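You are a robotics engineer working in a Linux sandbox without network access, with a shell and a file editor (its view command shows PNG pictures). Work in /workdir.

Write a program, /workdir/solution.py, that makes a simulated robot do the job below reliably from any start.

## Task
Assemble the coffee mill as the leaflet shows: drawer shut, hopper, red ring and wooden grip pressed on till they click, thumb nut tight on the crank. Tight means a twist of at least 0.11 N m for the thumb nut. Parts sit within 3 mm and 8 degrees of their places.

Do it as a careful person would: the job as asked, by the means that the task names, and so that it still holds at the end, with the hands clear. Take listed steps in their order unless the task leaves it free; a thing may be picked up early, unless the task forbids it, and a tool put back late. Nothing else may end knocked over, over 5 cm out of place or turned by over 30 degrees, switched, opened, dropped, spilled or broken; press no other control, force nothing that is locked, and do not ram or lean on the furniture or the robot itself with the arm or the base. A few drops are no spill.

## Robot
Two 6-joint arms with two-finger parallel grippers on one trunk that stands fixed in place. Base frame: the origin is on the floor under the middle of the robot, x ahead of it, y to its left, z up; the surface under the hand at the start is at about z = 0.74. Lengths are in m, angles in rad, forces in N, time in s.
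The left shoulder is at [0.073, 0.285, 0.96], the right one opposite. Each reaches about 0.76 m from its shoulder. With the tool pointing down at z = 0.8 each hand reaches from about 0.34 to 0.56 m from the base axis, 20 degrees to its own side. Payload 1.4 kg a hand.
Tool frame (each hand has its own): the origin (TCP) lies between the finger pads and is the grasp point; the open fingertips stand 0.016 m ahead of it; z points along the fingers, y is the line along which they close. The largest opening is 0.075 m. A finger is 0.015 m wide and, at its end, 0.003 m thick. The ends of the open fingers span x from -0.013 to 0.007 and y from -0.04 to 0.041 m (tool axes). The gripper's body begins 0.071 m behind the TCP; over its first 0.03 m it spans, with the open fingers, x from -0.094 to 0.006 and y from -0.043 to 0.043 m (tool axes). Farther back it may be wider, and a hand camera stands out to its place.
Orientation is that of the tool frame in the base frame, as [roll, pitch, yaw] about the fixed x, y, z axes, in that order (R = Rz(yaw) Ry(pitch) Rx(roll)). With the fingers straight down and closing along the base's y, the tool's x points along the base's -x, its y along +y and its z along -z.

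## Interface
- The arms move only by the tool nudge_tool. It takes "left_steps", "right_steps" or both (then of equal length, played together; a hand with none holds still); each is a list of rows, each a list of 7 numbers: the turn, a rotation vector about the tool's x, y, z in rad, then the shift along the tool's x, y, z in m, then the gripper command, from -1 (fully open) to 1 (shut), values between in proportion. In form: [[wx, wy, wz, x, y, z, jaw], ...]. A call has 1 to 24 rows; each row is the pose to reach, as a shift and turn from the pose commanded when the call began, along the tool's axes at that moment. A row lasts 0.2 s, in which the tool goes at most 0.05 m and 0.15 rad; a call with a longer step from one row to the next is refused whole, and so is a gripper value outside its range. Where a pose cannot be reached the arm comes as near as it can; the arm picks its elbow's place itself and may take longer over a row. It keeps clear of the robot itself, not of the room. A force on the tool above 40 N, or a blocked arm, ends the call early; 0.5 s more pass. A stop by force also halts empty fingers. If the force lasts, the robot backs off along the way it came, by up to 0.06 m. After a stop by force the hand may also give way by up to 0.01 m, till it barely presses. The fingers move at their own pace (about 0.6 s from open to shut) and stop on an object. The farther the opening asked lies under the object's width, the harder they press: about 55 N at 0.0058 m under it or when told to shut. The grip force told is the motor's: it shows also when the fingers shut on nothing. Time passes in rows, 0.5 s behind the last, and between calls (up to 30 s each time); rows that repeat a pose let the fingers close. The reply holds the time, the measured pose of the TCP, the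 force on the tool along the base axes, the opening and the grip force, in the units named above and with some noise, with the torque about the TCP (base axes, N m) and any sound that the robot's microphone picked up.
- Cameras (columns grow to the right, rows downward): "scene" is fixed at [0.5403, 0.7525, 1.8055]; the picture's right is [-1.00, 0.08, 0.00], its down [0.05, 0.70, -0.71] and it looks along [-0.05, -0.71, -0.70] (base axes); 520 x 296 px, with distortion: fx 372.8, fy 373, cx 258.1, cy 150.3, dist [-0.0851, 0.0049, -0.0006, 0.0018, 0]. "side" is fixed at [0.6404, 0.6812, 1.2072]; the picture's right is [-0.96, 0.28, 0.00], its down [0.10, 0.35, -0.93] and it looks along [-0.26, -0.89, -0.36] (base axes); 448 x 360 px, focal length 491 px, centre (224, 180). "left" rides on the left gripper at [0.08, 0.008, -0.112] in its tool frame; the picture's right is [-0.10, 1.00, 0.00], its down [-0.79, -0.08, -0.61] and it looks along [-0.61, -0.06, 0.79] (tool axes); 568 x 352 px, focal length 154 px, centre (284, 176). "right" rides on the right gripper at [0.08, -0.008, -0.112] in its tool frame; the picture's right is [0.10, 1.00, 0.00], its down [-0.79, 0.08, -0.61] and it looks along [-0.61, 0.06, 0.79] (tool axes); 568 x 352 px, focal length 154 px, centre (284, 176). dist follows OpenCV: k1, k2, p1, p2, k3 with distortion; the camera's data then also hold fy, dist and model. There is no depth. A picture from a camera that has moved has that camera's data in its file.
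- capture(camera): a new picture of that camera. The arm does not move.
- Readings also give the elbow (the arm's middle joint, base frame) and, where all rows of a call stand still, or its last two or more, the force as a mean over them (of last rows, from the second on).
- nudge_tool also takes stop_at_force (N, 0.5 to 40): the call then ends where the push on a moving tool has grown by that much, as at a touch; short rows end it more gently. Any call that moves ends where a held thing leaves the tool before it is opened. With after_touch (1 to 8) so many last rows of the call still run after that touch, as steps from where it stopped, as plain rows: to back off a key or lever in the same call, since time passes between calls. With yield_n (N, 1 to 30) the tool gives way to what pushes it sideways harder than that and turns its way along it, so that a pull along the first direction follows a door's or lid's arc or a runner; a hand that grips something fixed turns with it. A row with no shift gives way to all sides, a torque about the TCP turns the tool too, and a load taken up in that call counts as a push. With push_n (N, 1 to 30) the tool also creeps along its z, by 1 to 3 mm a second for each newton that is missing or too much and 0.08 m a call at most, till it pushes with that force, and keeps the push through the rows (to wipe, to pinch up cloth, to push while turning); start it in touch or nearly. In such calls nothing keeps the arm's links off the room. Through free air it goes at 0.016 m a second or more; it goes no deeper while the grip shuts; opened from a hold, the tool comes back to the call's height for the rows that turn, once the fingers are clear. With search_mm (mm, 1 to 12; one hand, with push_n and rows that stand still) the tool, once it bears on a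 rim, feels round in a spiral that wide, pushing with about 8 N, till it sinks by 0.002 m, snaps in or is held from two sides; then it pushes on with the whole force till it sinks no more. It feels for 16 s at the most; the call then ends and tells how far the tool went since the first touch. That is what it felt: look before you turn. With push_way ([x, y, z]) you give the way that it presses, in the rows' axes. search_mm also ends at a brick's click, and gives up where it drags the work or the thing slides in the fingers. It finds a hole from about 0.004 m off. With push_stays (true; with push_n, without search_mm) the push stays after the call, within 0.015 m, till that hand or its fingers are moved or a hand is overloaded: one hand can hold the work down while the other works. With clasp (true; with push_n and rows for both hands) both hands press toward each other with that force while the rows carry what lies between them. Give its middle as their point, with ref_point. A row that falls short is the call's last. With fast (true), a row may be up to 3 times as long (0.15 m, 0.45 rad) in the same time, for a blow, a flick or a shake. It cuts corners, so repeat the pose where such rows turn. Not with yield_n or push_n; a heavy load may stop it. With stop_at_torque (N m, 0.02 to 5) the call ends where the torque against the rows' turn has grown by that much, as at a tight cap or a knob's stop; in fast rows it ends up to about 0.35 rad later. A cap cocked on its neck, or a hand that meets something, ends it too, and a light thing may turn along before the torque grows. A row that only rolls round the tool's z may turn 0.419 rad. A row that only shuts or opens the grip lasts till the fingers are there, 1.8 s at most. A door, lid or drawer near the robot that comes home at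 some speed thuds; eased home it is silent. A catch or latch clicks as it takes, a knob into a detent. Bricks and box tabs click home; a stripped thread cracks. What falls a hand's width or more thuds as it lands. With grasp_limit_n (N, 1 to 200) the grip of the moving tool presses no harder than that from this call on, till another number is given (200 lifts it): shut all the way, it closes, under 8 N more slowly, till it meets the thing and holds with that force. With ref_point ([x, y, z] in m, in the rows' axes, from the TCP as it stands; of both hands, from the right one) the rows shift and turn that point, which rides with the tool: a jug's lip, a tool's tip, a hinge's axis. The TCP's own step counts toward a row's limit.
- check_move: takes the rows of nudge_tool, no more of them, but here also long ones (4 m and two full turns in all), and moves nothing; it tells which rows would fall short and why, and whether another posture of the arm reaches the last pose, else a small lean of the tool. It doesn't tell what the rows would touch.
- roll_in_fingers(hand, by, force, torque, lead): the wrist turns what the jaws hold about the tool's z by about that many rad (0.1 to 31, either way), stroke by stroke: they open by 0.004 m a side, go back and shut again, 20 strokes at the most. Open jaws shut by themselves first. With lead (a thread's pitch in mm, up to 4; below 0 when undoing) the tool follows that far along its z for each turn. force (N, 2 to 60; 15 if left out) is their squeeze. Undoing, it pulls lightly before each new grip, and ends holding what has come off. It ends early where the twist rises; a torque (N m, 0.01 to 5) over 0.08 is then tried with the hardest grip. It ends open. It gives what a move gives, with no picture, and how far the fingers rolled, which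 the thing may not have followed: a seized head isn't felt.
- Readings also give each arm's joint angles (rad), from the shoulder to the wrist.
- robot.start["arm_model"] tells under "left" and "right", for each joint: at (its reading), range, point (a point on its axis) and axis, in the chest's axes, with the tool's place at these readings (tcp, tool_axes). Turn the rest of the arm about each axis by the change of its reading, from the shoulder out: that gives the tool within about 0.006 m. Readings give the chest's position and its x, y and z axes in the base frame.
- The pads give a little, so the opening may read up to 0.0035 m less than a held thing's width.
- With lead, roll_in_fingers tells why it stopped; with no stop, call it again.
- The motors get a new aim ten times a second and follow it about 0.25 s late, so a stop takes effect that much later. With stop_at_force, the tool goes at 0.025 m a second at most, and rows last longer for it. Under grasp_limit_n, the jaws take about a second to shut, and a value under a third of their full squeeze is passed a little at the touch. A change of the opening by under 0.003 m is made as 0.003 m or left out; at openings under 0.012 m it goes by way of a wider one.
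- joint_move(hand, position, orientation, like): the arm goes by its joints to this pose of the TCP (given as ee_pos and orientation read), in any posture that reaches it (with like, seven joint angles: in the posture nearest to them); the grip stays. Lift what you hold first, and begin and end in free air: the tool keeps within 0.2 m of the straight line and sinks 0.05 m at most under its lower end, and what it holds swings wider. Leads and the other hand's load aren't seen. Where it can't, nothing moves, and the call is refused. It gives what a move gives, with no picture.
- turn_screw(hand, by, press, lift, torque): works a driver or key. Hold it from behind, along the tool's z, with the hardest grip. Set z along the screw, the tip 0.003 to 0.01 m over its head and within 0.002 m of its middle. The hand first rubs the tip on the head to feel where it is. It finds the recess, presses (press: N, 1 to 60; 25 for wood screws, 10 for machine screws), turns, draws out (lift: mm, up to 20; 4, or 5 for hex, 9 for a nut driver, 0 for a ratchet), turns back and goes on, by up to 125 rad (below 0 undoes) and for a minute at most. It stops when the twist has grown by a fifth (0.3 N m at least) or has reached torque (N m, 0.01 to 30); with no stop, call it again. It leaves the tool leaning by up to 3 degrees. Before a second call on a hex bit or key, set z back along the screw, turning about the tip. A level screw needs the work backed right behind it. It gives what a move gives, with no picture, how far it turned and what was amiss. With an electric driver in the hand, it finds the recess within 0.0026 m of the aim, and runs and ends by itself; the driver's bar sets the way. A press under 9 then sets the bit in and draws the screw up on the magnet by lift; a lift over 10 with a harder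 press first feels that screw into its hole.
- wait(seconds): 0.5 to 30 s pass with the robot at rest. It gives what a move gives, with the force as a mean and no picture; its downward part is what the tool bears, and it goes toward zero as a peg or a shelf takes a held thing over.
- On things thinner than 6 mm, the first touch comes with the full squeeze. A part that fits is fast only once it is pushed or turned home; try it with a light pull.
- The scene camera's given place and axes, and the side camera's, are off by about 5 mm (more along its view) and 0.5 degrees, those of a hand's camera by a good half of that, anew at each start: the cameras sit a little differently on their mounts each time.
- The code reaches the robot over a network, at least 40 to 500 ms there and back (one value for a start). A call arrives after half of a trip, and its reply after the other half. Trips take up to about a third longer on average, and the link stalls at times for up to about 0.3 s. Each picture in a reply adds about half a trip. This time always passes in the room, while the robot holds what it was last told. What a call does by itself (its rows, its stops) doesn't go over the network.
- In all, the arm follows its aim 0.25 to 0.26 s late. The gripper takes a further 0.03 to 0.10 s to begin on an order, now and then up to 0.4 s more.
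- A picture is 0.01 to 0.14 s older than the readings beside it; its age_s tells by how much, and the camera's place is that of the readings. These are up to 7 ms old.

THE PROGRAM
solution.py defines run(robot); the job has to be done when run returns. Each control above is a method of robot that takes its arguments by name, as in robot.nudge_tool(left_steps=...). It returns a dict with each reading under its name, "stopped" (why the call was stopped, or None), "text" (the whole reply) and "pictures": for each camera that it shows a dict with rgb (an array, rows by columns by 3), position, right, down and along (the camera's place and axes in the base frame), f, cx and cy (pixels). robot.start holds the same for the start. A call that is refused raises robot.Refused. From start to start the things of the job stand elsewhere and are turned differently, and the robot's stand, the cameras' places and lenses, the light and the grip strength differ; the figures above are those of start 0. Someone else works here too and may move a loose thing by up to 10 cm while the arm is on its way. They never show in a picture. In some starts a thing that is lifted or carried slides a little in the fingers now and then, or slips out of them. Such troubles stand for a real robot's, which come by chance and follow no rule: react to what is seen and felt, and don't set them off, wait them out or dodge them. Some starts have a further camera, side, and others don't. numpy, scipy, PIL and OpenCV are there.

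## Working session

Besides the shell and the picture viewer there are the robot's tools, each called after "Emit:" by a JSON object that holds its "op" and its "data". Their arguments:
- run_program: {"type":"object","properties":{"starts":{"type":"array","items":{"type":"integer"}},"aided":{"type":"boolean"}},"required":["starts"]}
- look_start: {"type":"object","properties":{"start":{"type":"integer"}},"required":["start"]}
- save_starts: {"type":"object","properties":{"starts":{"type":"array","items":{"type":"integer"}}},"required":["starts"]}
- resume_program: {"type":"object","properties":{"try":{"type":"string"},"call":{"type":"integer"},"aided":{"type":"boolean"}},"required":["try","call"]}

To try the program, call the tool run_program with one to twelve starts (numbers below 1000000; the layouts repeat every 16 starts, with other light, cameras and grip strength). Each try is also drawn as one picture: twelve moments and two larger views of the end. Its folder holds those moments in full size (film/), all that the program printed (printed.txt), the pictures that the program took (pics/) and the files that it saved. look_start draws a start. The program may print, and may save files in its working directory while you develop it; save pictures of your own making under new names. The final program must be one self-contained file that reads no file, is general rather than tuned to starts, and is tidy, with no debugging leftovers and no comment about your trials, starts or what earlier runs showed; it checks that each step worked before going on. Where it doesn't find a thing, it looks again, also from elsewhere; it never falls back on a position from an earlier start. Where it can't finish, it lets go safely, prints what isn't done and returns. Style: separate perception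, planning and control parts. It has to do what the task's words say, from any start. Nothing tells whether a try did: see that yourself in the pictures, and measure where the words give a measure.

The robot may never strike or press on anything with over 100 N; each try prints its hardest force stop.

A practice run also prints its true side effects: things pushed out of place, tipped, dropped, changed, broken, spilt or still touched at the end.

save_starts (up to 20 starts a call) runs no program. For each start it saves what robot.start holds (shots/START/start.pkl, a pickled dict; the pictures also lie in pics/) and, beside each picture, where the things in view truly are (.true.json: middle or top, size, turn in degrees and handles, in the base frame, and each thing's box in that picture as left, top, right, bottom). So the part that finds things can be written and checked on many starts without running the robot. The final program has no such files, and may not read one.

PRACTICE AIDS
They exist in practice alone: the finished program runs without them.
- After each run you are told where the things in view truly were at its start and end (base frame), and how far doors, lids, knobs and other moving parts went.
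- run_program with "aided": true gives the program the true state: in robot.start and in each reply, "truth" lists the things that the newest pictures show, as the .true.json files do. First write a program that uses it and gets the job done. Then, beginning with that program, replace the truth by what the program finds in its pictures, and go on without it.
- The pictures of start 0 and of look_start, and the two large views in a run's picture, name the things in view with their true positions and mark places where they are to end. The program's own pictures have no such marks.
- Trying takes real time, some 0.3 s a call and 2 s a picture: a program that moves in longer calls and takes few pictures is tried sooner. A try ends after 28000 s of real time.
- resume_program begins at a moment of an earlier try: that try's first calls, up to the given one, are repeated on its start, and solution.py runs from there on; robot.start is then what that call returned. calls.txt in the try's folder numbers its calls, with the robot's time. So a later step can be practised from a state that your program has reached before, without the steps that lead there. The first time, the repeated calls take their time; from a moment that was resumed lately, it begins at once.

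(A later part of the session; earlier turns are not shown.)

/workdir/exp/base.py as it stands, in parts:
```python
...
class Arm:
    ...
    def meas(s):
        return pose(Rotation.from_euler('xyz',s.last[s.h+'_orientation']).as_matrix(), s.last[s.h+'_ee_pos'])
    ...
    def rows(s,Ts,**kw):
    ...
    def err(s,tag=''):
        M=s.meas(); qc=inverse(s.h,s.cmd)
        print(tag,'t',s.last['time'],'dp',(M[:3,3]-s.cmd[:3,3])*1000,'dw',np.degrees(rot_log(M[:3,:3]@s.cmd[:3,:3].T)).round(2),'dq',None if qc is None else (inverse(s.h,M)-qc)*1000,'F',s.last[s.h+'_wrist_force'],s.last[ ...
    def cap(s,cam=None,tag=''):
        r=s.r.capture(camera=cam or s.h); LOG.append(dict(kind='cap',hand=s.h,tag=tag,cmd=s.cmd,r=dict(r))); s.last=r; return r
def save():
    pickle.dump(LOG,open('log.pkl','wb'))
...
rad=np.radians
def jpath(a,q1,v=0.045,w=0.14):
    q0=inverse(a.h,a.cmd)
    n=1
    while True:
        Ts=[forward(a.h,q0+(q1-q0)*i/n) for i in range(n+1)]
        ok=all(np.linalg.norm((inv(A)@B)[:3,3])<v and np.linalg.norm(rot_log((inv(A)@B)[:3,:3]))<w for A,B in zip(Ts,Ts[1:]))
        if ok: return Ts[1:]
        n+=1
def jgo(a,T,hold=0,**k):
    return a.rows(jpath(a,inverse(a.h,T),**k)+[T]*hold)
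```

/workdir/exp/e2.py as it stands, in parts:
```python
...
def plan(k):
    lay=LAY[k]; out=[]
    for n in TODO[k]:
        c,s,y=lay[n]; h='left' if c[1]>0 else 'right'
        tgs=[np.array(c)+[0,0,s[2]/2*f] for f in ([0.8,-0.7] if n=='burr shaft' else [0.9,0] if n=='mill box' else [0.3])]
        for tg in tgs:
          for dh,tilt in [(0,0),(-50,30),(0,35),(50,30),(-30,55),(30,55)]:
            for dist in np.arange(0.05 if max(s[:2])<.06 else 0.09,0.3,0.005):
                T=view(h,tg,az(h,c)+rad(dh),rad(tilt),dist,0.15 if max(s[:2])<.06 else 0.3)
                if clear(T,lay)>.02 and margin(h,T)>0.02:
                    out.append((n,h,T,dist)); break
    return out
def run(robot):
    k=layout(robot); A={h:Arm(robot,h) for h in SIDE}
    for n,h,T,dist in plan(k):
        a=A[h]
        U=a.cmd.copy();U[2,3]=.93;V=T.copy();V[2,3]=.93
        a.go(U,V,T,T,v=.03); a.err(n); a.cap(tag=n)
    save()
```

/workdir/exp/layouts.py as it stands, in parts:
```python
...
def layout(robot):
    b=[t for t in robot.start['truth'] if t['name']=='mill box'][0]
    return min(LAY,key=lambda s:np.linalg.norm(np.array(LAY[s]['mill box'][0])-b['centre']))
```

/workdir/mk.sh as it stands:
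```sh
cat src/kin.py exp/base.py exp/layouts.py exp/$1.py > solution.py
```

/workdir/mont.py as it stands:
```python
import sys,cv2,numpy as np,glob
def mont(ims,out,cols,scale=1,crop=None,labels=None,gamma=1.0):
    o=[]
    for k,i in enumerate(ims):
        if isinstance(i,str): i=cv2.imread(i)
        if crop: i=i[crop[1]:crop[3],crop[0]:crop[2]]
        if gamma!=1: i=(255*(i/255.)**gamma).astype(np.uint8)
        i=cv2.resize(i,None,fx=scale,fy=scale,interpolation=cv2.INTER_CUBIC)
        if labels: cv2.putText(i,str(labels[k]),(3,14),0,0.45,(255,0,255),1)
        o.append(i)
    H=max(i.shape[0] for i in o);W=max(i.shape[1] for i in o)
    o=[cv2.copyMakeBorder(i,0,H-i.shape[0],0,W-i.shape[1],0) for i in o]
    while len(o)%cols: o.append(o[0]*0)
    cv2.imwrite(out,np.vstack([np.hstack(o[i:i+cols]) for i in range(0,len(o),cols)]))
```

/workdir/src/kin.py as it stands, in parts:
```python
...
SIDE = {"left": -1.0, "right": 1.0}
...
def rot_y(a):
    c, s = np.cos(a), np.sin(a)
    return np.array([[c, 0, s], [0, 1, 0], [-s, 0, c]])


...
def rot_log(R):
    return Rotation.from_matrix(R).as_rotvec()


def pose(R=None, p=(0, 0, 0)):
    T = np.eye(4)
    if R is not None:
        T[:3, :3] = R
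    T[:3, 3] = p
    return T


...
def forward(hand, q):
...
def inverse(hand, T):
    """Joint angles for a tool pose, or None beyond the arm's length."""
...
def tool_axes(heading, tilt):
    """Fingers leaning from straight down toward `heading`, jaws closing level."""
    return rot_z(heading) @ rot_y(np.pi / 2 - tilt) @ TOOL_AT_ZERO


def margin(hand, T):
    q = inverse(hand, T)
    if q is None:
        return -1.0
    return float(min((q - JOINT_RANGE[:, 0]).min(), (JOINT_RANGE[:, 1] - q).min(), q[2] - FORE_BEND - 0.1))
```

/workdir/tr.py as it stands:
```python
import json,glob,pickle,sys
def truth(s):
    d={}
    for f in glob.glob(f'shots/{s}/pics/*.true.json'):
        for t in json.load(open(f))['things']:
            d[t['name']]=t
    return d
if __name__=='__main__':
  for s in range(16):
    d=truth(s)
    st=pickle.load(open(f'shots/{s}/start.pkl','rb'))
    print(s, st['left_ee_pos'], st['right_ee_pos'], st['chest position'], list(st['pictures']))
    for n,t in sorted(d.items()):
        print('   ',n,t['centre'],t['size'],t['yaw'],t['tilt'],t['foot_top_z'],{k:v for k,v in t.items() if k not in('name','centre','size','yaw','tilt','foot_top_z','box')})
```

Emit:
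{"op": "run_program", "data": {"starts": [3,4]}}

```text
start 3: the program ran to its end; ended at 71 s after 75 calls; force stops 0; side effects: none; picture: runs/005_start3/film.png
truly, at the start (base frame, m): mill box middle [0.625, 0.231, 0.788], turned 75.0 degrees; grounds drawer middle [0.351, 0.198, 0.762], turned -172.0 degrees; ring burr middle [0.456, 0.451, 0.75], turned 19.0 degrees; burr shaft middle [0.583, 0.477, 0.807], turned -115.0 degrees; crank middle [0.377, 0.06, 0.752], turned 30.0 degrees; bean hopper middle [0.759, -0.063, 0.77], turned 65.0 degrees; grind ring middle [0.525, 0.369, 0.747], turned -7.0 degrees; thumb nut middle [0.537, -0.051, 0.749], turned -166.0 degrees; wooden grip middle [0.513, -0.191, 0.758], turned -34.0 degrees
truly, at the end (base frame, m): mill box middle [0.625, 0.231, 0.788], turned 75.0 degrees; grounds drawer middle [0.351, 0.198, 0.762], turned -172.0 degrees; ring burr middle [0.456, 0.451, 0.75], turned 19.0 degrees; burr shaft middle [0.583, 0.477, 0.807], turned -115.0 degrees; crank middle [0.377, 0.06, 0.752], turned 30.0 degrees; bean hopper middle [0.759, -0.063, 0.77], turned 65.0 degrees; grind ring middle [0.525, 0.369, 0.747], turned -7.0 degrees; thumb nut middle [0.537, -0.051, 0.749], turned -166.0 degrees; wooden grip middle [0.513, -0.191, 0.758], turned -34.0 degrees

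start 4: the program ran to its end; ended at 88 s after 75 calls; force stops 0; side effects: none; picture: runs/005_start4/film.png
truly, at the start (base frame, m): mill box middle [0.53, -0.003, 0.788], turned -88.0 degrees; grounds drawer middle [0.447, 0.186, 0.762], turned 98.0 degrees; ring burr middle [0.46, 0.307, 0.75], turned -115.0 degrees; burr shaft middle [0.614, 0.134, 0.807], turned -106.0 degrees; crank middle [0.44, -0.232, 0.752], turned 106.0 degrees; bean hopper middle [0.577, -0.263, 0.77], turned 98.0 degrees; grind ring middle [0.354, -0.082, 0.747], turned 65.0 degrees; thumb nut middle [0.745, -0.33, 0.749], turned -114.0 degrees; wooden grip middle [0.417, 0.023, 0.758], turned 68.0 degrees; shaft block middle [0.614, 0.134, 0.751], turned -106.0 degrees
truly, at the end (base frame, m): mill box middle [0.53, -0.003, 0.788], turned -88.0 degrees; grounds drawer middle [0.447, 0.186, 0.762], turned 98.0 degrees; ring burr middle [0.46, 0.307, 0.75], turned -115.0 degrees; burr shaft middle [0.614, 0.134, 0.807], turned -106.0 degrees; crank middle [0.44, -0.232, 0.752], turned 106.0 degrees; bean hopper middle [0.577, -0.263, 0.77], turned 98.0 degrees; grind ring middle [0.354, -0.082, 0.747], turned 65.0 degrees; thumb nut middle [0.745, -0.33, 0.749], turned -114.0 degrees; wooden grip middle [0.417, 0.023, 0.758], turned 68.0 degrees; shaft block middle [0.614, 0.134, 0.751], turned -106.0 degrees
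```

```bash
cd /workdir; python3 -c "
exec(open('src/kin.py').read())
import pickle,glob
np.set_printoptions(precision=1,suppress=True,linewidth=200)
Ls=[pickle.load(open(f,'rb')) for f in sorted(glob.glob('runs/005_start*/log.pkl'))]
p=np.array([.42,-.12,.92]);q0=inverse('right',pose(tool_axes(np.arctan2(.18,.36),np.radians(25)),p))
for k,ls in enumerate(zip(*[L[-74:] for L in Ls])):
    if k<55 and k%2 and not 14<k<30: continue
    print('%4.0f'%((inverse('right',ls[0]['cmd'])-q0)[0]*1e3),*[' '.join('%5.1f'%x for x in (inverse('right',pose(Rotation.from_euler('xyz',l['r']['right_orientation']).as_matrix(),l['r']['right_ee_pos']))-q0)*1e3)+' |' for l in ls])
"
```

```text
  -0   0.5 -18.4   3.5   4.3  -0.6  -2.2 |   0.3 -16.2  11.9  -6.4  -0.4   0.4 |
   6   1.4  -9.1   6.8   4.7  -1.4   0.4 |   1.6  -4.0  10.9  -3.6   0.7   0.6 |
  12   7.3  -1.3  11.0   7.7   3.0   7.6 |   8.4   3.3   9.7   6.3   5.4   8.6 |
  18  12.2   3.6  17.6   8.1  11.1  10.3 |  12.1   5.3  18.7   7.4  10.2   8.4 |
  24  19.8  15.6  17.9  19.1  18.4  19.3 |  21.8  12.0  27.6  11.0  16.2  21.2 |
  30  23.5  20.3  26.5  26.9  18.7  26.7 |  25.3  19.5  27.1  25.2  21.4  28.3 |
  36  32.2  28.0  32.7  32.2  25.5  33.2 |  29.8  23.5  30.6  30.8  26.2  28.9 |
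  39  36.5  31.0  34.3  35.0  33.0  35.5 |  34.5  26.4  36.7  30.2  31.6  33.5 |
  36  36.1  30.4  35.1  34.8  32.9  35.1 |  32.3  29.7  37.3  38.2  31.1  33.4 |
  33  34.3  31.4  32.5  36.4  31.9  35.2 |  31.0  28.9  37.8  36.4  31.4  34.1 |
  30  32.7  30.0  33.9  34.4  32.1  35.6 |  29.1  30.8  32.6  38.8  31.1  33.2 |
  27  31.0  31.4  31.0  33.7  30.0  35.0 |  28.7  30.3  31.9  34.9  31.5  33.8 |
  24  29.0  31.4  28.7  34.9  28.0  29.3 |  25.1  29.8  30.8  27.3  26.5  24.6 |
  21  26.4  30.6  25.2  30.3  28.4  29.5 |  20.4  28.7  32.7  19.4  24.1  22.9 |
  18  23.1  30.1  24.2  28.5  26.7  24.6 |  20.5  28.8  28.7  21.2  24.5  18.4 |
  15  18.2  29.6  21.0  21.1  22.0  24.5 |  20.1  22.6  29.0  17.1  24.5  17.9 |
  12  17.2  22.0  20.4  13.3  21.4  16.9 |  12.8  21.4  25.5  15.6  13.5  17.6 |
   9  17.2  23.1  16.8  15.7  21.4  16.9 |  10.7  19.7  23.0  14.8   9.9  10.9 |
   6  10.8  17.0  10.4   7.0  13.2  10.9 |   8.6  21.2  12.3  13.9  10.0  10.8 |
   3   7.1  17.8   7.6   8.1  10.6   9.3 |   3.6  19.4  10.1   8.9   4.6   2.4 |
  -0   1.4  15.8   3.5   7.0   2.4   4.1 |   0.5  16.0   6.1   8.3   0.8   3.3 |
  -3  -0.5  12.9  -0.0   1.5   1.3   4.2 |  -1.2  15.4   3.3   3.6  -0.0   3.5 |
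  -6  -1.1  11.8   0.2   0.3  -0.4  -0.0 |  -4.6   9.1   1.7   1.5  -4.3  -5.9 |
  -9  -4.0   8.0  -2.8  -1.9   0.9   1.0 |  -8.5   9.0  -6.1   0.5  -7.9  -4.9 |
 -15 -12.9   2.7 -11.3  -7.0 -11.8 -10.6 | -10.3   2.0  -8.3  -9.2 -14.0 -11.0 |
 -21 -18.8  -6.1 -10.1 -15.3 -16.4 -19.4 | -19.2  -6.0 -11.3 -14.1 -16.5 -11.8 |
 -27 -24.0 -10.8 -21.0 -16.6 -18.6 -24.8 | -23.5 -12.9 -21.1 -18.2 -24.5 -24.2 |
 -33 -32.4 -13.9 -28.9 -23.2 -30.7 -29.3 | -29.0 -18.7 -27.5 -24.9 -29.2 -24.5 |
 -39 -35.9 -22.1 -33.3 -30.5 -33.5 -34.5 | -33.7 -23.5 -34.7 -33.8 -29.6 -32.5 |
 -36 -35.4 -25.4 -32.8 -34.8 -30.4 -32.2 | -33.1 -25.2 -35.9 -33.0 -28.3 -30.2 |
 -30 -32.1 -25.4 -31.1 -35.4 -33.8 -32.8 | -29.2 -26.8 -33.5 -33.8 -28.4 -30.3 |
 -24 -25.4 -25.0 -30.5 -27.7 -25.2 -25.5 | -27.2 -24.6 -29.0 -22.6 -27.3 -29.8 |
 -18 -22.3 -25.2 -17.0 -27.0 -23.2 -26.4 | -22.2 -24.6 -21.5 -20.1 -23.2 -22.9 |
 -12 -15.5 -23.2 -10.4 -19.9 -17.3 -16.3 | -16.0 -24.2 -16.8 -16.5 -18.6 -14.9 |
  -6  -9.8 -15.6  -8.3 -14.6 -13.5  -9.6 |  -9.5 -20.5  -7.5 -15.6 -16.5  -7.5 |
  -0  -5.5 -10.3  -5.7 -11.6  -9.7  -2.2 |  -5.1 -11.9  -3.4  -4.3  -5.4  -3.7 |
  -0  -5.5 -10.4  -4.7 -12.5 -10.6  -4.0 |  -4.4  -9.1  -5.0   0.4  -5.0  -3.0 |
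  -0  -5.1  -9.9  -4.8 -11.9 -10.4  -3.6 |  -4.4  -9.0  -4.7   0.0  -5.0  -3.0 |
  -0  -5.1  -9.8  -4.2 -12.6 -10.4  -3.6 |  -4.0  -9.1  -4.5  -0.0  -4.9  -2.7 |
  30  21.0  17.6  28.6  15.4  19.9  18.7 |  24.9  19.7  23.3  18.6  18.1  24.2 |
  30  20.7  18.5  28.9  15.2  19.2  19.3 |  24.9  19.3  24.3  18.0  16.7  23.2 |
  -0   5.0  13.0  18.9   4.4   8.7   7.4 |   7.8  16.5   2.7  10.1   5.1   3.5 |
  -0   4.5  13.5  18.3   4.6   8.5   7.0 |   7.3  16.8   1.5  11.0   4.9   3.1 |
 -30 -25.5 -16.4 -15.3 -27.7 -20.2 -21.5 | -23.7 -11.8 -20.1 -29.4 -18.3 -21.6 |
 -30 -26.3 -15.8 -16.5 -28.0 -20.6 -22.2 | -25.5 -11.4 -22.4 -28.5 -20.3 -23.3 |
  -0  -5.7 -12.1 -10.1 -10.4  -5.7  -4.1 |  -4.6  -8.1 -15.3 -13.2  -4.9  -0.5 |
  -0  -5.2 -12.7  -6.1 -10.8  -5.5  -3.7 |  -5.2  -8.3  -6.5 -14.8  -6.1  -1.0 |
 100  92.4  82.7  98.3  88.6  89.6  87.4 |  95.7  88.6  82.1 100.2  90.2  91.7 |
 100  93.0  83.0  98.3  89.3  89.6  88.1 |  96.7  89.9  81.6 101.7  92.4  93.7 |
  -0   2.3  10.3  10.5   8.5   4.9   7.7 |   6.9  16.0   3.9   9.5   4.7   7.3 |
  -0   2.2  11.2   8.9   9.2   6.5   6.7 |   6.9  15.5   2.7  10.2   4.7   7.3 |
-100 -97.9 -89.1 -86.9 -96.8 -93.2 -94.7 | -92.8 -77.2 -101.4 -87.2 -92.0 -87.5 |
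-100 -97.2 -88.4 -89.3 -95.1 -92.7 -94.2 | -93.2 -76.7 -102.5 -86.7 -92.2 -87.9 |
  -0  -1.4 -12.2  -1.7 -11.7  -3.1  -3.0 |  -3.8  -6.5 -20.9   1.7  -7.8  -2.5 |
  -0  -1.9 -11.7  -1.8 -11.1  -5.7  -4.3 |  -3.2  -7.0 -18.6  -0.0  -7.5  -1.9 |
```

```bash
cd /workdir; python3 -c "
exec(open('src/kin.py').read())
import pickle,glob
L=pickle.load(open('runs/005_start4/log.pkl','rb'))[-74:]
p=np.array([.42,-.12,.92]);q0=inverse('right',pose(tool_axes(np.arctan2(.18,.36),np.radians(25)),p))
def jac(h,q):
    T=forward(h,q);J=[]
    for i in range(6):
        U=forward(h,q+1e-6*np.eye(6)[i]);J.append(np.r_[U[:3,3]-T[:3,3],rot_log(U[:3,:3]@T[:3,:3].T)]*1e6)
    return np.array(J).T
f=lambda v,w='%5.1f':' '.join(w%x for x in v)+' |'
for k,l in enumerate(L):
    if 22<k<54: continue
    r=l['r'];q=np.delete(r['right_joint angles'],2)
    tau=jac('right',q).T@np.r_[r['right_wrist_force'],r['right_wrist_torque']]
    print('%4.0f'%((inverse('right',l['cmd'])-q0)[0]*1e3),f((q-q0)*1e3,'%4.0f'),f((r['right_ee_pos']-l['cmd'][:3,3])*1e3),f(tau,'%5.2f'))
"
```

```text
  -0    0  -16   11   -6    0   -0 |  -1.3  -0.4   2.9 |  0.18 -0.02  0.16  0.12 -0.09  0.03 |
   3    0   -5   11   -6    0   -0 |   0.3  -0.4   1.1 | -0.07 -0.16  0.22  0.29  0.01 -0.02 |
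   6    0   -5   11   -4    0   -0 |   1.6  -0.4   2.9 | -0.32 -0.18  0.04  0.12  0.11 -0.01 |
   9    5    2   11    3    3    9 |   0.9  -0.3   2.1 |  0.37 -0.45 -0.58 -0.26 -0.17  0.09 |
  12    7    2   11    5    5    9 |   2.4   0.7   4.3 | -0.08  0.13 -0.06 -0.12 -0.01 -0.04 |
  15    7    5   13    8    5    9 |   2.7   0.2   4.5 |  0.26 -0.40 -0.10  0.12 -0.08  0.03 |
  18   12    5   18    8   10    9 |   3.3   0.1   5.1 | -0.16 -0.24 -0.12  0.04  0.09 -0.08 |
  21   14    9   20   10   10   16 |   3.6   0.7   5.1 | -0.19 -0.72 -0.48 -0.04  0.05 -0.01 |
  24   21   14   25   12   17   23 |   2.2   1.5   4.0 | -0.03  0.17  0.64  0.44 -0.02 -0.00 |
  27   25   17   25   22   21   23 |   2.1   1.0   4.4 |  0.18 -0.03  0.14  0.12 -0.09 -0.02 |
  30   25   19   27   28   21   28 |   2.6   0.8   4.8 |  0.18 -0.32 -0.60 -0.34 -0.08  0.00 |
  33   30   23   27   29   26   28 |   3.4   1.1   5.9 |  0.10  0.08  0.43  0.31 -0.05  0.03 |
  36   30   23   30   31   26   28 |   3.8   0.8   6.2 |  0.05 -0.31 -0.41 -0.20 -0.03  0.01 |
  39   32   26   35   31   29   35 |   3.9   0.7   5.6 | -0.09 -0.23  0.34  0.42  0.02 -0.04 |
  39   33   26   37   31   31   35 |   3.6   1.1   5.5 | -0.25 -0.18 -0.01  0.08  0.08 -0.06 |
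  36   32   31   37   38   31   33 |  -0.1  -0.9   1.8 | -0.29 -0.54 -0.37  0.00  0.13 -0.01 |
  33   30   30   35   36   29   33 |  -1.6  -1.4  -0.0 |  0.06 -0.24 -0.15  0.03 -0.01  0.04 |
  30   28   31   32   38   29   33 |  -2.4  -1.8  -1.4 | -0.12  0.54  0.87  0.46  0.04  0.02 |
  27   28   30   32   35   31   33 |  -3.3  -1.5  -2.9 |  0.09 -0.15 -0.04  0.04 -0.10  0.04 |
  24   25   30   32   28   26   24 |  -2.9  -1.5  -4.2 |  0.09  0.40  0.47  0.19 -0.01  0.03 |
  21   19   30   30   21   24   24 |  -3.0  -2.3  -6.1 |  0.15  0.23  0.24  0.10 -0.05  0.03 |
  18   19   28   30   21   24   17 |  -4.1  -2.2  -7.2 |  0.09  0.09 -0.10 -0.08 -0.05  0.05 |
  15   19   23   28   19   24   19 |  -4.9  -1.9  -7.0 |  0.01  0.00  0.13  0.15  0.02 -0.02 |
  -0   -5  -12   -5   -2   -5   -3 |   2.8  -0.1   5.9 | -0.10  0.16  0.71  0.51  0.07 -0.01 |
  -0   -5  -10   -5    1   -5   -3 |   2.0  -0.2   5.0 | -0.17 -0.21  0.04  0.12  0.06  0.01 |
  -0   -5   -9   -5    1   -5   -3 |   2.0  -0.2   4.9 |  0.12  0.13  0.22  0.13 -0.07 -0.01 |
  -0   -5   -9   -5    1   -5   -3 |   1.9  -0.1   4.9 | -0.01  0.14  0.39  0.29 -0.00 -0.01 |
  30   25   19   25   17   17   23 |   4.9   2.3   6.1 | -0.32 -0.31 -0.39 -0.15  0.11 -0.04 |
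  30   25   19   25   17   17   23 |   4.7   2.4   6.0 | -0.05 -0.09 -0.28 -0.20  0.01 -0.03 |
  -0    7   17    1   12    5    3 |  -4.6   0.4  -7.7 |  0.12  0.66  0.93  0.44 -0.04  0.04 |
  -0    7   17    1   12    5    3 |  -4.4   0.3  -7.5 |  0.11  0.14  0.36  0.23 -0.03  0.04 |
 -30  -24  -10  -22  -28  -19  -21 |  -3.4  -0.4 -10.5 |  0.35  0.43  0.52  0.24 -0.16  0.05 |
 -30  -26  -10  -24  -28  -19  -23 |  -2.8  -0.7 -10.0 |  0.09  0.61  0.61  0.25 -0.03  0.05 |
  -0   -5   -7  -15  -13   -5   -0 |   7.5   2.5   8.8 | -0.26 -0.38 -0.11  0.10  0.11 -0.06 |
  -0   -5   -9   -8  -13   -5   -0 |   5.6   1.5   6.2 |  0.24 -0.17 -0.21 -0.09 -0.13  0.02 |
 100   96   89   81  101   92   94 |   6.2   3.6   7.6 |  0.02 -0.33 -0.10  0.11  0.00 -0.04 |
 100   96   91   81  101   92   93 |   5.9   3.5   7.3 | -0.15 -0.29 -0.38 -0.15  0.07 -0.04 |
  -0    7   16    4   10    5    9 |  -4.7   0.2  -7.8 |  0.24  0.14 -0.24 -0.26 -0.11  0.09 |
  -0    7   14    4   10    5    9 |  -4.5   0.3  -7.3 | -0.06  0.04 -0.14 -0.15  0.04  0.05 |
-100  -94  -77 -101  -88  -93  -87 |  -2.3   1.7 -10.9 |  0.24  0.47  0.22 -0.00 -0.06  0.06 |
-100  -94  -77 -101  -88  -91  -87 |  -2.1   1.6 -10.8 |  0.14  0.40  0.16 -0.03 -0.04  0.01 |
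  -0   -3   -7  -20   -0   -9   -2 |   5.4   2.3   8.9 |  0.07 -0.22 -0.57 -0.37 -0.05 -0.00 |
  -0   -3   -7  -19    1   -9   -2 |   5.1   2.4   8.5 | -0.31 -0.57 -0.62 -0.27  0.12 -0.07 |
```

```bash
cd /workdir; cat >> exp/base.py <<'E'
import builtins
_f=[]
def print(*a,**k):
    if not _f: _f.append(open('out.txt','w'))
    builtins.print(*a,file=_f[0],flush=True)
def lifted(h,T,z=.93):
    U=T.copy()
    while U[2,3]<z:
        V=U.copy();V[2,3]+=.01
        if margin(h,V)<.08:
            V[:3,:3]=V[:3,:3]@rot_y(-.05)
            if margin(h,V)<.08: break
        U=V
    return U
def hop(a,T,z=.93):
    U=lifted(a.h,a.cmd,z);V=lifted(a.h,T,z);c=a.cmd;Ts=[]
    for X in (U,V,T):
        Ts+=jpath(a,inverse(a.h,X),v=.035);a.cmd=X
    a.cmd=c;a.rows(Ts+[T])
    if 'out of reach' in a.last['text']: print('SHORT'); a.cmd=a.meas()
E
python3 - <<'E'
s=open('exp/e2.py').read()
s=s[:s.index('def run')].replace("margin(h,T)>0.02","margin(h,T)>0.1")
s=s.replace("TODO={","TODO={5:['bean hopper','grind ring','wooden grip','grounds drawer','ring burr','mill box','crank','thumb nut'],0:['bean hopper','grind ring','wooden grip','mill box','crank']}\nX={")
s+='''
def run(robot):
    k=layout(robot); A={h:Arm(robot,h) for h in SIDE}
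    home={h:pose(tool_axes(0,.2),[.3,-.35*SIDE[h],.97]) for h in SIDE}
    for h in SIDE: jgo(A[h],home[h])
    prev=None
    for n,h,T,dist in sorted(plan(k),key=lambda x:x[1]):
        if prev and prev!=h: hop(A[prev],home[prev])
        prev=h;a=A[h]
        hop(a,T); a.err(n); a.cap(tag=n)
    if k==5:
      a=A['right'];a.jaw=1
      for tilt in [0,12,30]:
        T=pose(tool_axes(-.3,rad(tilt)),[.46,-.424,.775])
        hop(a,T,.85)
        for i in range(14):
            T=T.copy();T[2,3]-=.005
            if not a.rows([T,T,T]): a.cmd=a.meas();break
            a.err('press%d'%tilt)
            if np.linalg.norm(a.last['right_wrist_force'])>25: break
        a.cap(tag='press')
    save()
'''
open('exp/e4.py','w').write(s)
E
sh mk.sh e4
```

```text
(no output)
```

Emit:
{"op": "run_program", "data": {"starts": [5,0], "aided": true}}

```text
start 5: the program ran to its end; ended at 249 s after 136 calls; force stops 2, the hardest at 40 N; side effects: none; picture: runs/006_start5/film.png
truly, at the start (base frame, m): mill box middle [0.532, 0.043, 0.788], turned -91.0 degrees; grounds drawer middle [0.517, 0.198, 0.762], turned -86.0 degrees; ring burr middle [0.33, -0.008, 0.75], turned 116.0 degrees; burr shaft middle [0.527, 0.306, 0.807], turned -102.0 degrees; crank middle [0.523, -0.221, 0.752], turned 78.0 degrees; bean hopper middle [0.628, -0.089, 0.77], turned 97.0 degrees; grind ring middle [0.642, 0.105, 0.747], turned 147.0 degrees; thumb nut middle [0.38, -0.208, 0.749], turned -2.0 degrees; wooden grip middle [0.415, -0.097, 0.758], turned 103.0 degrees; shaft block middle [0.527, 0.306, 0.751], turned -102.0 degrees
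truly, at the end (base frame, m): mill box middle [0.471, 0.049, 0.788], turned -89.0 degrees; grounds drawer middle [0.517, 0.198, 0.762], turned -86.0 degrees; ring burr middle [0.33, -0.008, 0.75], turned 116.0 degrees; burr shaft middle [0.527, 0.306, 0.807], turned -102.0 degrees; crank middle [0.523, -0.221, 0.752], turned 78.0 degrees; bean hopper middle [0.628, -0.089, 0.77], turned 97.0 degrees; grind ring middle [0.642, 0.105, 0.747], turned 147.0 degrees; thumb nut middle [0.38, -0.208, 0.749], turned -2.0 degrees; wooden grip middle [0.415, -0.097, 0.758], turned 103.0 degrees; shaft block middle [0.527, 0.306, 0.751], turned -102.0 degrees

start 0: the program ran to its end; ended at 149 s after 70 calls; force stops 0; side effects: none; picture: runs/006_start0/film.png
truly, at the start (base frame, m): mill box middle [0.486, -0.109, 0.788], turned -149.0 degrees; grounds drawer middle [0.597, -0.206, 0.762], turned -35.0 degrees; ring burr middle [0.668, 0.031, 0.75], turned -127.0 degrees; burr shaft middle [0.693, -0.119, 0.807], turned -164.0 degrees; crank middle [0.291, -0.205, 0.752], turned 149.0 degrees; bean hopper middle [0.396, -0.322, 0.77], turned -96.0 degrees; grind ring middle [0.39, -0.604, 0.747], turned -175.0 degrees; thumb nut middle [0.426, -0.441, 0.749], turned 17.0 degrees; wooden grip middle [0.379, -0.536, 0.758], turned -66.0 degrees; leaflet middle [0.648, -0.492, 0.873], turned -128.0 degrees
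truly, at the end (base frame, m): mill box middle [0.555, -0.045, 0.788], turned -149.0 degrees; grounds drawer middle [0.597, -0.206, 0.762], turned -35.0 degrees; ring burr middle [0.668, 0.031, 0.75], turned -127.0 degrees; burr shaft middle [0.693, -0.119, 0.807], turned -164.0 degrees; crank middle [0.291, -0.205, 0.752], turned 149.0 degrees; bean hopper middle [0.396, -0.322, 0.77], turned -96.0 degrees; grind ring middle [0.39, -0.604, 0.747], turned -175.0 degrees; thumb nut middle [0.426, -0.441, 0.749], turned 17.0 degrees; wooden grip middle [0.379, -0.536, 0.758], turned -66.0 degrees; shaft block middle [0.693, -0.119, 0.751], turned -164.0 degrees
```

```bash
cd /workdir; grep -h -E "SHORT|STOP" runs/006*/out.txt; cat >> src/kin.py <<'E'


def jacobian(hand, q):
    T = forward(hand, q)
    moved = [forward(hand, q + 1e-5 * e) for e in np.eye(6)]
    return np.array([np.r_[U[:3, 3] - T[:3, 3], rot_log(U[:3, :3] @ T[:3, :3].T)] for U in moved]).T * 1e5
E
python3 -c "
exec(open('src/kin.py').read())
import pickle,glob
L=pickle.load(open('runs/006_start5/log.pkl','rb'))
f=lambda v,w='%5.1f':' '.join(w%x for x in v)+' |'
for k,l in enumerate(L):
    if abs(l['cmd'][1,3]+.424)>1e-6 or l['kind']=='cap': continue
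    r=l['r'];q=np.delete(r['right_joint angles'],2)
    tau=jacobian('right',q).T@np.r_[r['right_wrist_force'],r['right_wrist_torque']]
    print('%.3f'%l['cmd'][2,3],f((q-inverse('right',l['cmd']))*1e3,'%4.0f'),f((r['right_ee_pos']-np.array([.46,-.424,.74]))*1e3),f(r['right_wrist_force']),f(tau[1:4],'%5.2f'))
"
```

```text
STOPPED stopped in row 18 (right hand): the force on the tool passed its limit at 40 N (the readings are from after the stop); the commanded pose is now the measured one
STOPPED stopped in row 23 (right hand): the force on the tool passed its limit at 40 N (the readings are from after the stop); the commanded pose is now the measured one
SHORT
0.775   -1  -24   13    8    7  -11 |  -3.2  -1.0  41.9 |  -0.2  -0.1   1.0 | -0.32 -0.08  0.13 |
0.770   -1  -22   12   12    7  -11 |  -3.1  -1.1  37.1 |   0.2  -1.5   0.3 | -0.22 -0.26 -0.12 |
0.765   -1  -19    9   13    7  -11 |  -2.8  -1.2  31.8 |   0.2   0.5   0.2 | -0.08 -0.04  0.01 |
0.760   -1  -25   12   10    7  -11 |  -3.1  -1.1  27.7 |   0.3   0.3   0.6 | -0.25 -0.16  0.00 |
0.755   -1  -26   18    9    7  -11 |  -4.0  -1.1  22.3 |   1.0   0.2   0.9 | -0.53 -0.47 -0.17 |
0.750   -1  -24   15   10    7  -11 |  -3.5  -1.1  17.2 |  -0.7   1.0   0.4 |  0.03  0.27  0.25 |
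0.745   -1  -32   18   13    7  -11 |  -3.5  -1.5  15.0 |   0.7  -0.1   3.5 | -1.53 -0.88 -0.02 |
0.740   -1  -42   16   26    7  -11 |  -3.5  -1.5  14.6 |  -0.6   0.5   6.0 | -2.25 -0.84  0.42 |
0.735   -1  -51   14   36    7  -11 |  -3.7  -1.3  14.5 |  -1.4   1.4   6.8 | -2.37 -0.64  0.68 |
0.730   -1  -61   13   47    7  -11 |  -3.7  -1.5  14.1 |  -0.6   0.8   8.5 | -3.24 -1.28  0.52 |
0.725   -1  -70   13   57    7  -11 |  -3.5  -1.3  13.6 |  -3.2   1.5   9.6 | -3.11 -0.51  1.23 |
0.720   -1  -82   12   69    7  -11 |  -3.5  -1.3  13.2 |  -1.2   2.5  11.9 | -4.32 -1.45  0.98 |
0.715   -1  -92   10   82    7  -11 |  -3.5  -1.5  12.9 |  -3.1   1.6  13.2 | -4.56 -1.18  1.36 |
0.710   -3 -102   10   93    7  -11 |  -3.5  -1.6  12.4 |  -4.2   1.4  15.7 | -5.37 -1.29  1.69 |
0.705   -3 -109    7  107    7  -11 |  -3.5  -1.5  12.1 |  -2.8   1.8  18.4 | -6.71 -2.22  1.51 |
0.775   -1  -21   12   11   10   -6 |  -3.9  -1.8  40.9 |  -0.3  -0.1   1.2 | -0.43 -0.17  0.05 |
0.770   -3  -21    8   17   10   -6 |  -4.0  -2.1  36.4 |  -0.7  -0.3   1.4 | -0.39 -0.03  0.19 |
0.765   -1  -23    9   14   10   -6 |  -4.0  -1.8  31.9 |  -0.4   0.0   0.8 | -0.24 -0.02  0.09 |
0.760   -1  -24   14   12   10   -6 |  -4.5  -1.6  26.5 |   0.7   1.4   0.2 | -0.14 -0.15 -0.08 |
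0.755   -1  -24   13   13   10   -6 |  -4.1  -1.2  22.1 |   0.1  -0.4   1.0 | -0.44 -0.30 -0.06 |
0.750   -1  -27   13   13   10   -6 |  -4.0  -1.4  17.7 |   0.7  -0.9   2.6 | -1.16 -0.85 -0.18 |
0.745   -1  -37   11   27   10   -6 |  -4.1  -1.5  17.2 |  -0.9   0.8   4.7 | -1.60 -0.52  0.28 |
0.740   -1  -49    9   40   10   -6 |  -4.0  -1.6  16.7 |  -1.6   0.2   6.2 | -2.05 -0.61  0.43 |
0.735   -1  -59    7   53   10   -6 |  -4.1  -1.8  16.3 |  -2.8   1.0   9.4 | -3.04 -0.75  0.73 |
0.730   -1  -71    6   65   10   -6 |  -4.0  -1.7  15.9 |  -3.5   0.8  11.1 | -3.58 -0.86  0.88 |
0.725   -1  -81    5   76   10   -6 |  -4.0  -1.8  15.5 |  -2.6   0.6  13.8 | -4.78 -1.72  0.70 |
0.720   -1  -93    5   91   10   -6 |  -3.8  -1.8  15.0 |  -5.5   1.2  16.2 | -5.18 -1.13  1.34 |
0.715   -1 -103    4  104   10   -6 |  -3.9  -1.9  14.6 |  -6.6   1.6  18.4 | -5.76 -1.07  1.67 |
0.710   -3 -112   -2  121   10   -6 |  -3.9  -2.1  14.3 |  -5.9   2.7  20.9 | -6.78 -1.68  1.62 |
0.705   -3 -122   -5  136   10   -6 |  -3.8  -2.1  13.9 |  -6.3   2.6  23.3 | -7.64 -2.02  1.72 |
0.775   -3  -24    1   23   11   -6 |  -2.9  -2.9  42.5 |  -0.2   0.9   0.3 | -0.03  0.12  0.09 |
0.770   -3  -24    5   26   11   -8 |  -4.5  -2.5  36.5 |   0.4  -0.1   1.2 | -0.49 -0.42 -0.13 |
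0.765   -3  -25    7   20   13   -8 |  -4.2  -2.5  31.4 |   0.2  -0.4   0.9 | -0.42 -0.36 -0.15 |
0.760   -3  -22    7   24   13   -8 |  -4.8  -2.4  25.4 |  -0.6   0.2   1.2 | -0.35 -0.04  0.05 |
0.755   -3  -25    5   21   13   -8 |  -3.1  -2.8  21.3 |  -1.0   0.5   1.4 | -0.30  0.15  0.18 |
0.750   -3  -36    7   31   13   -8 |  -3.2  -2.8  20.1 |  -1.7  -0.3   7.1 | -2.42 -1.04 -0.14 |
0.745   -3  -50    5   46   13   -8 |  -3.3  -3.0  19.7 |  -2.4   0.5   9.2 | -3.06 -1.17 -0.09 |
0.740   -3  -63    4   61   13   -8 |  -3.5  -3.0  19.2 |  -4.1   2.0  12.1 | -3.73 -0.95  0.21 |
0.735   -3  -79    4   75   13   -8 |  -3.5  -3.0  18.8 |  -6.4   1.5  16.3 | -4.98 -1.13  0.34 |
0.730   -3  -92    5   88   13   -8 |  -3.4  -3.0  18.2 |  -7.3   2.6  20.3 | -6.27 -1.56  0.34 |
0.725   -3 -106    5  101   13   -8 |  -3.3  -2.9  17.8 |  -8.8   2.5  23.4 | -7.19 -1.71  0.42 |
```

```bash
cd /workdir; cat > lg.py <<'E'
import pickle,numpy as np
def load(run): return pickle.load(open(f'runs/{run}/log.pkl','rb'))
def caps(run,tag=None): return [l for l in load(run) if l['kind']=='cap' and (tag is None or l['tag']==tag)]
def ims(run,tag): return [l['r']['pictures'][l['hand']]['rgb'][::-1,::-1,::-1].copy() for l in caps(run,tag)]
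E
python3 -c "
from mont import *
from lg import *
for run in ['006_start5','006_start0','004_start12']:
  prev=None
  for l in load(run):
    r=l['r'];b=[t for t in r['truth'] if t['name']=='mill box']
    if r['stopped'] or (b and b[0]['centre']!=prev): print(run,r['time'],l['kind'],l.get('tag'),r[l['hand']+'_ee_pos'],b and b[0]['centre'],bool(r['stopped']))
    if b: prev=b[0]['centre']
R='006_start5'
mont(ims(R,'ring burr')+ims(R,'wooden grip')[2:]+ims('006_start0','grind ring')[2:]+ims(R,'crank')[2:]+ims('006_start0','bean hopper')+ims(R,'grounds drawer')+ims(R,'mill box')[5:]+ims('006_start0','mill box')[:6],'v/a.png',6,crop=(130,150,430,352),gamma=.75)
"
```

```text
006_start5 1.8 nudge None [0.2993, 0.3506, 0.9704] [0.532, 0.043, 0.788] False
006_start5 11.6 nudge None [0.5829, 0.1601, 0.867] [0.503, 0.046, 0.788] FalseTraceback (most recent call last):
  File "<string>", line 8, in <module>
    if r['stopped'] or (b and b[0]['centre']!=prev): print(run,r['time'],l['kind'],l.get('tag'),r[l['hand']+'_ee_pos'],b and b[0]['centre'],bool(r['stopped']))
                                                               ~^^^^^^^^
KeyError: 'time'
```

View /workdir/v/a.png

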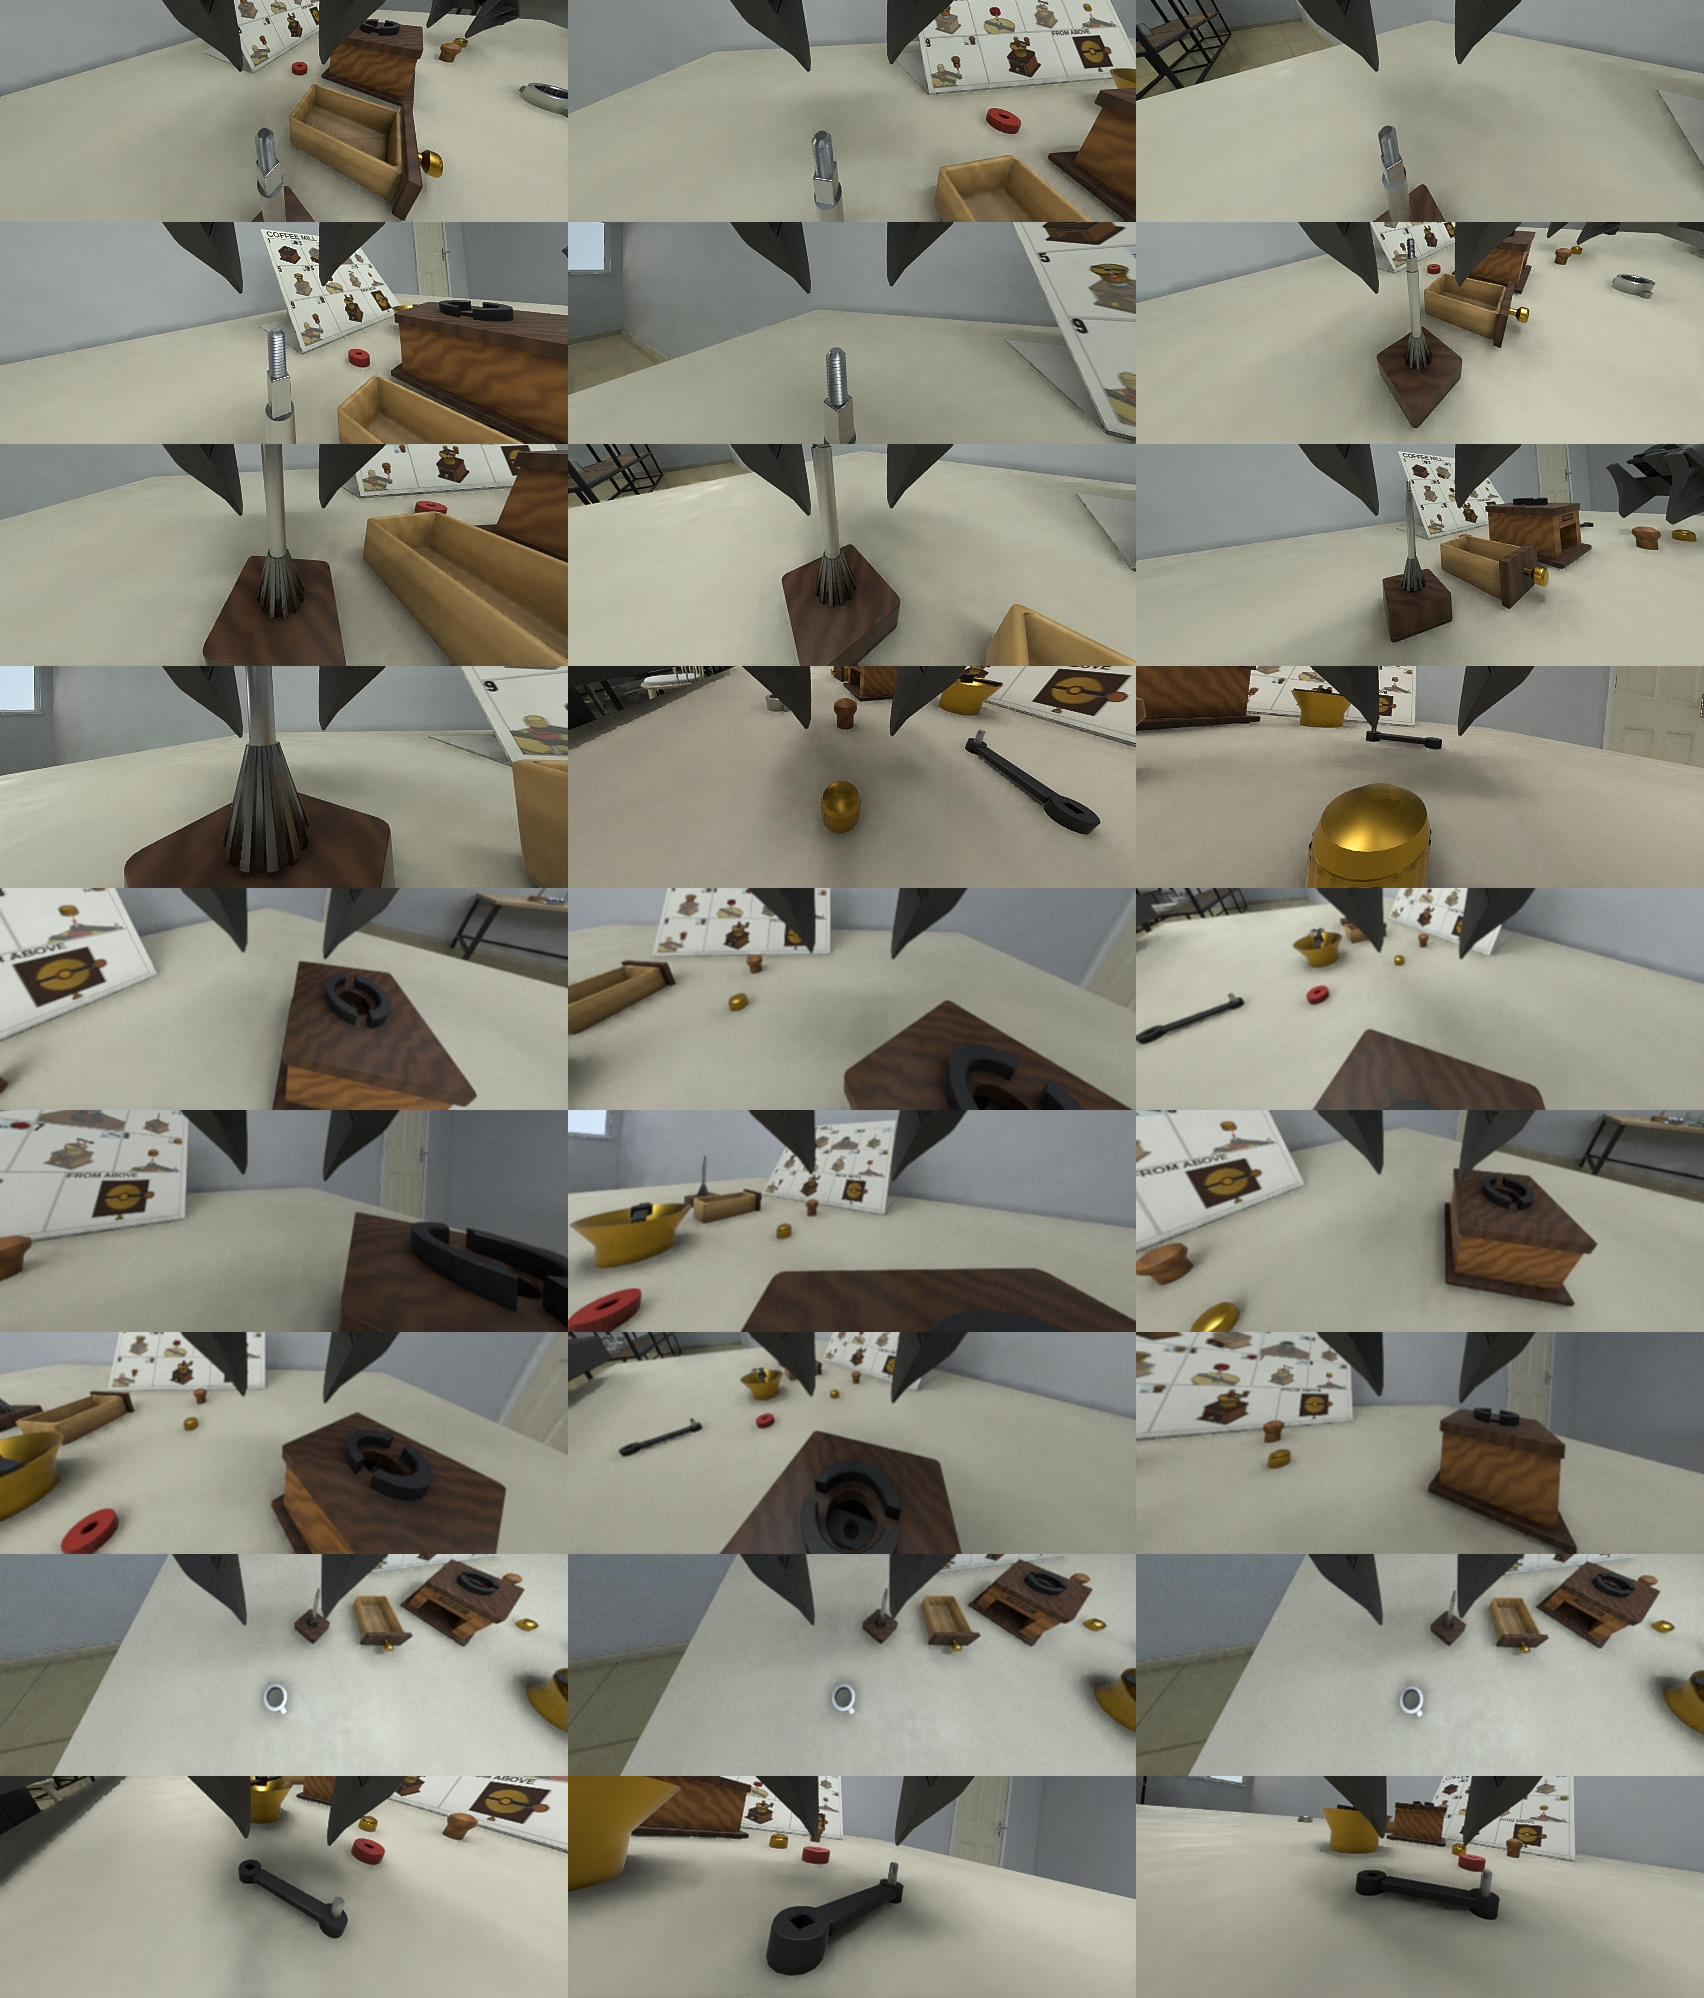

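```bash
cd /workdir
python3 -c "
from mont import *
from lg import *
for run in ['006_start5','006_start0','004_start12']:
  prev=None
  for l in load(run):
    r=l['r'];b=[t for t in r['truth'] if t['name']=='mill box']
    if l['kind']=='cap': continue
    if r['stopped'] or (b and b[0]['centre']!=prev): print(run,r['time'],r[l['hand']+'_ee_pos'],b and b[0]['centre'],bool(r['stopped']))
    if b: prev=b[0]['centre']
R='006_start5'
print(caps(R)[0]['r'].keys(),caps(R)[0]['r']['text'])
mont(ims(R,'ring burr')+ims(R,'wooden grip')[3:]+ims('006_start0','grind ring')[3:]+ims('006_start0','bean hopper')+ims(R,'grounds drawer')+ims(R,'mill box')[:6]+ims('006_start0','mill box')[:6],'v/a.png',6,crop=(130,150,430,352),gamma=.75)
"
```

```text
006_start5 1.8 [0.2993, 0.3506, 0.9704] [0.532, 0.043, 0.788] False
006_start5 11.6 [0.5829, 0.1601, 0.867] [0.503, 0.046, 0.788] False
006_start5 15.5 [0.5509, 0.0782, 0.8748] [0.471, 0.049, 0.788] False
006_start5 121.5 [0.3666, 0.0455, 0.8302] [0.471, 0.049, 0.788] True
006_start5 139.7 [0.4224, 0.0408, 0.8507] [0.471, 0.049, 0.788] True
006_start0 2.6 [0.3004, 0.3502, 0.97] [0.486, -0.109, 0.788] False
006_start0 84.7 [0.5073, -0.1091, 0.8813] [0.529, -0.069, 0.788] False
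006_start0 87.9 [0.5018, -0.0914, 0.8822] [0.555, -0.045, 0.788] False
004_start12 3.6 [0.5493, -0.3482, 0.8804] [0.487, -0.377, 0.788] False
004_start12 6.7 [0.5512, -0.3323, 0.8809] [0.459, -0.403, 0.788] False
dict_keys(['stopped', 'text', 'taken', 'truth', 'pictures']) taken
```

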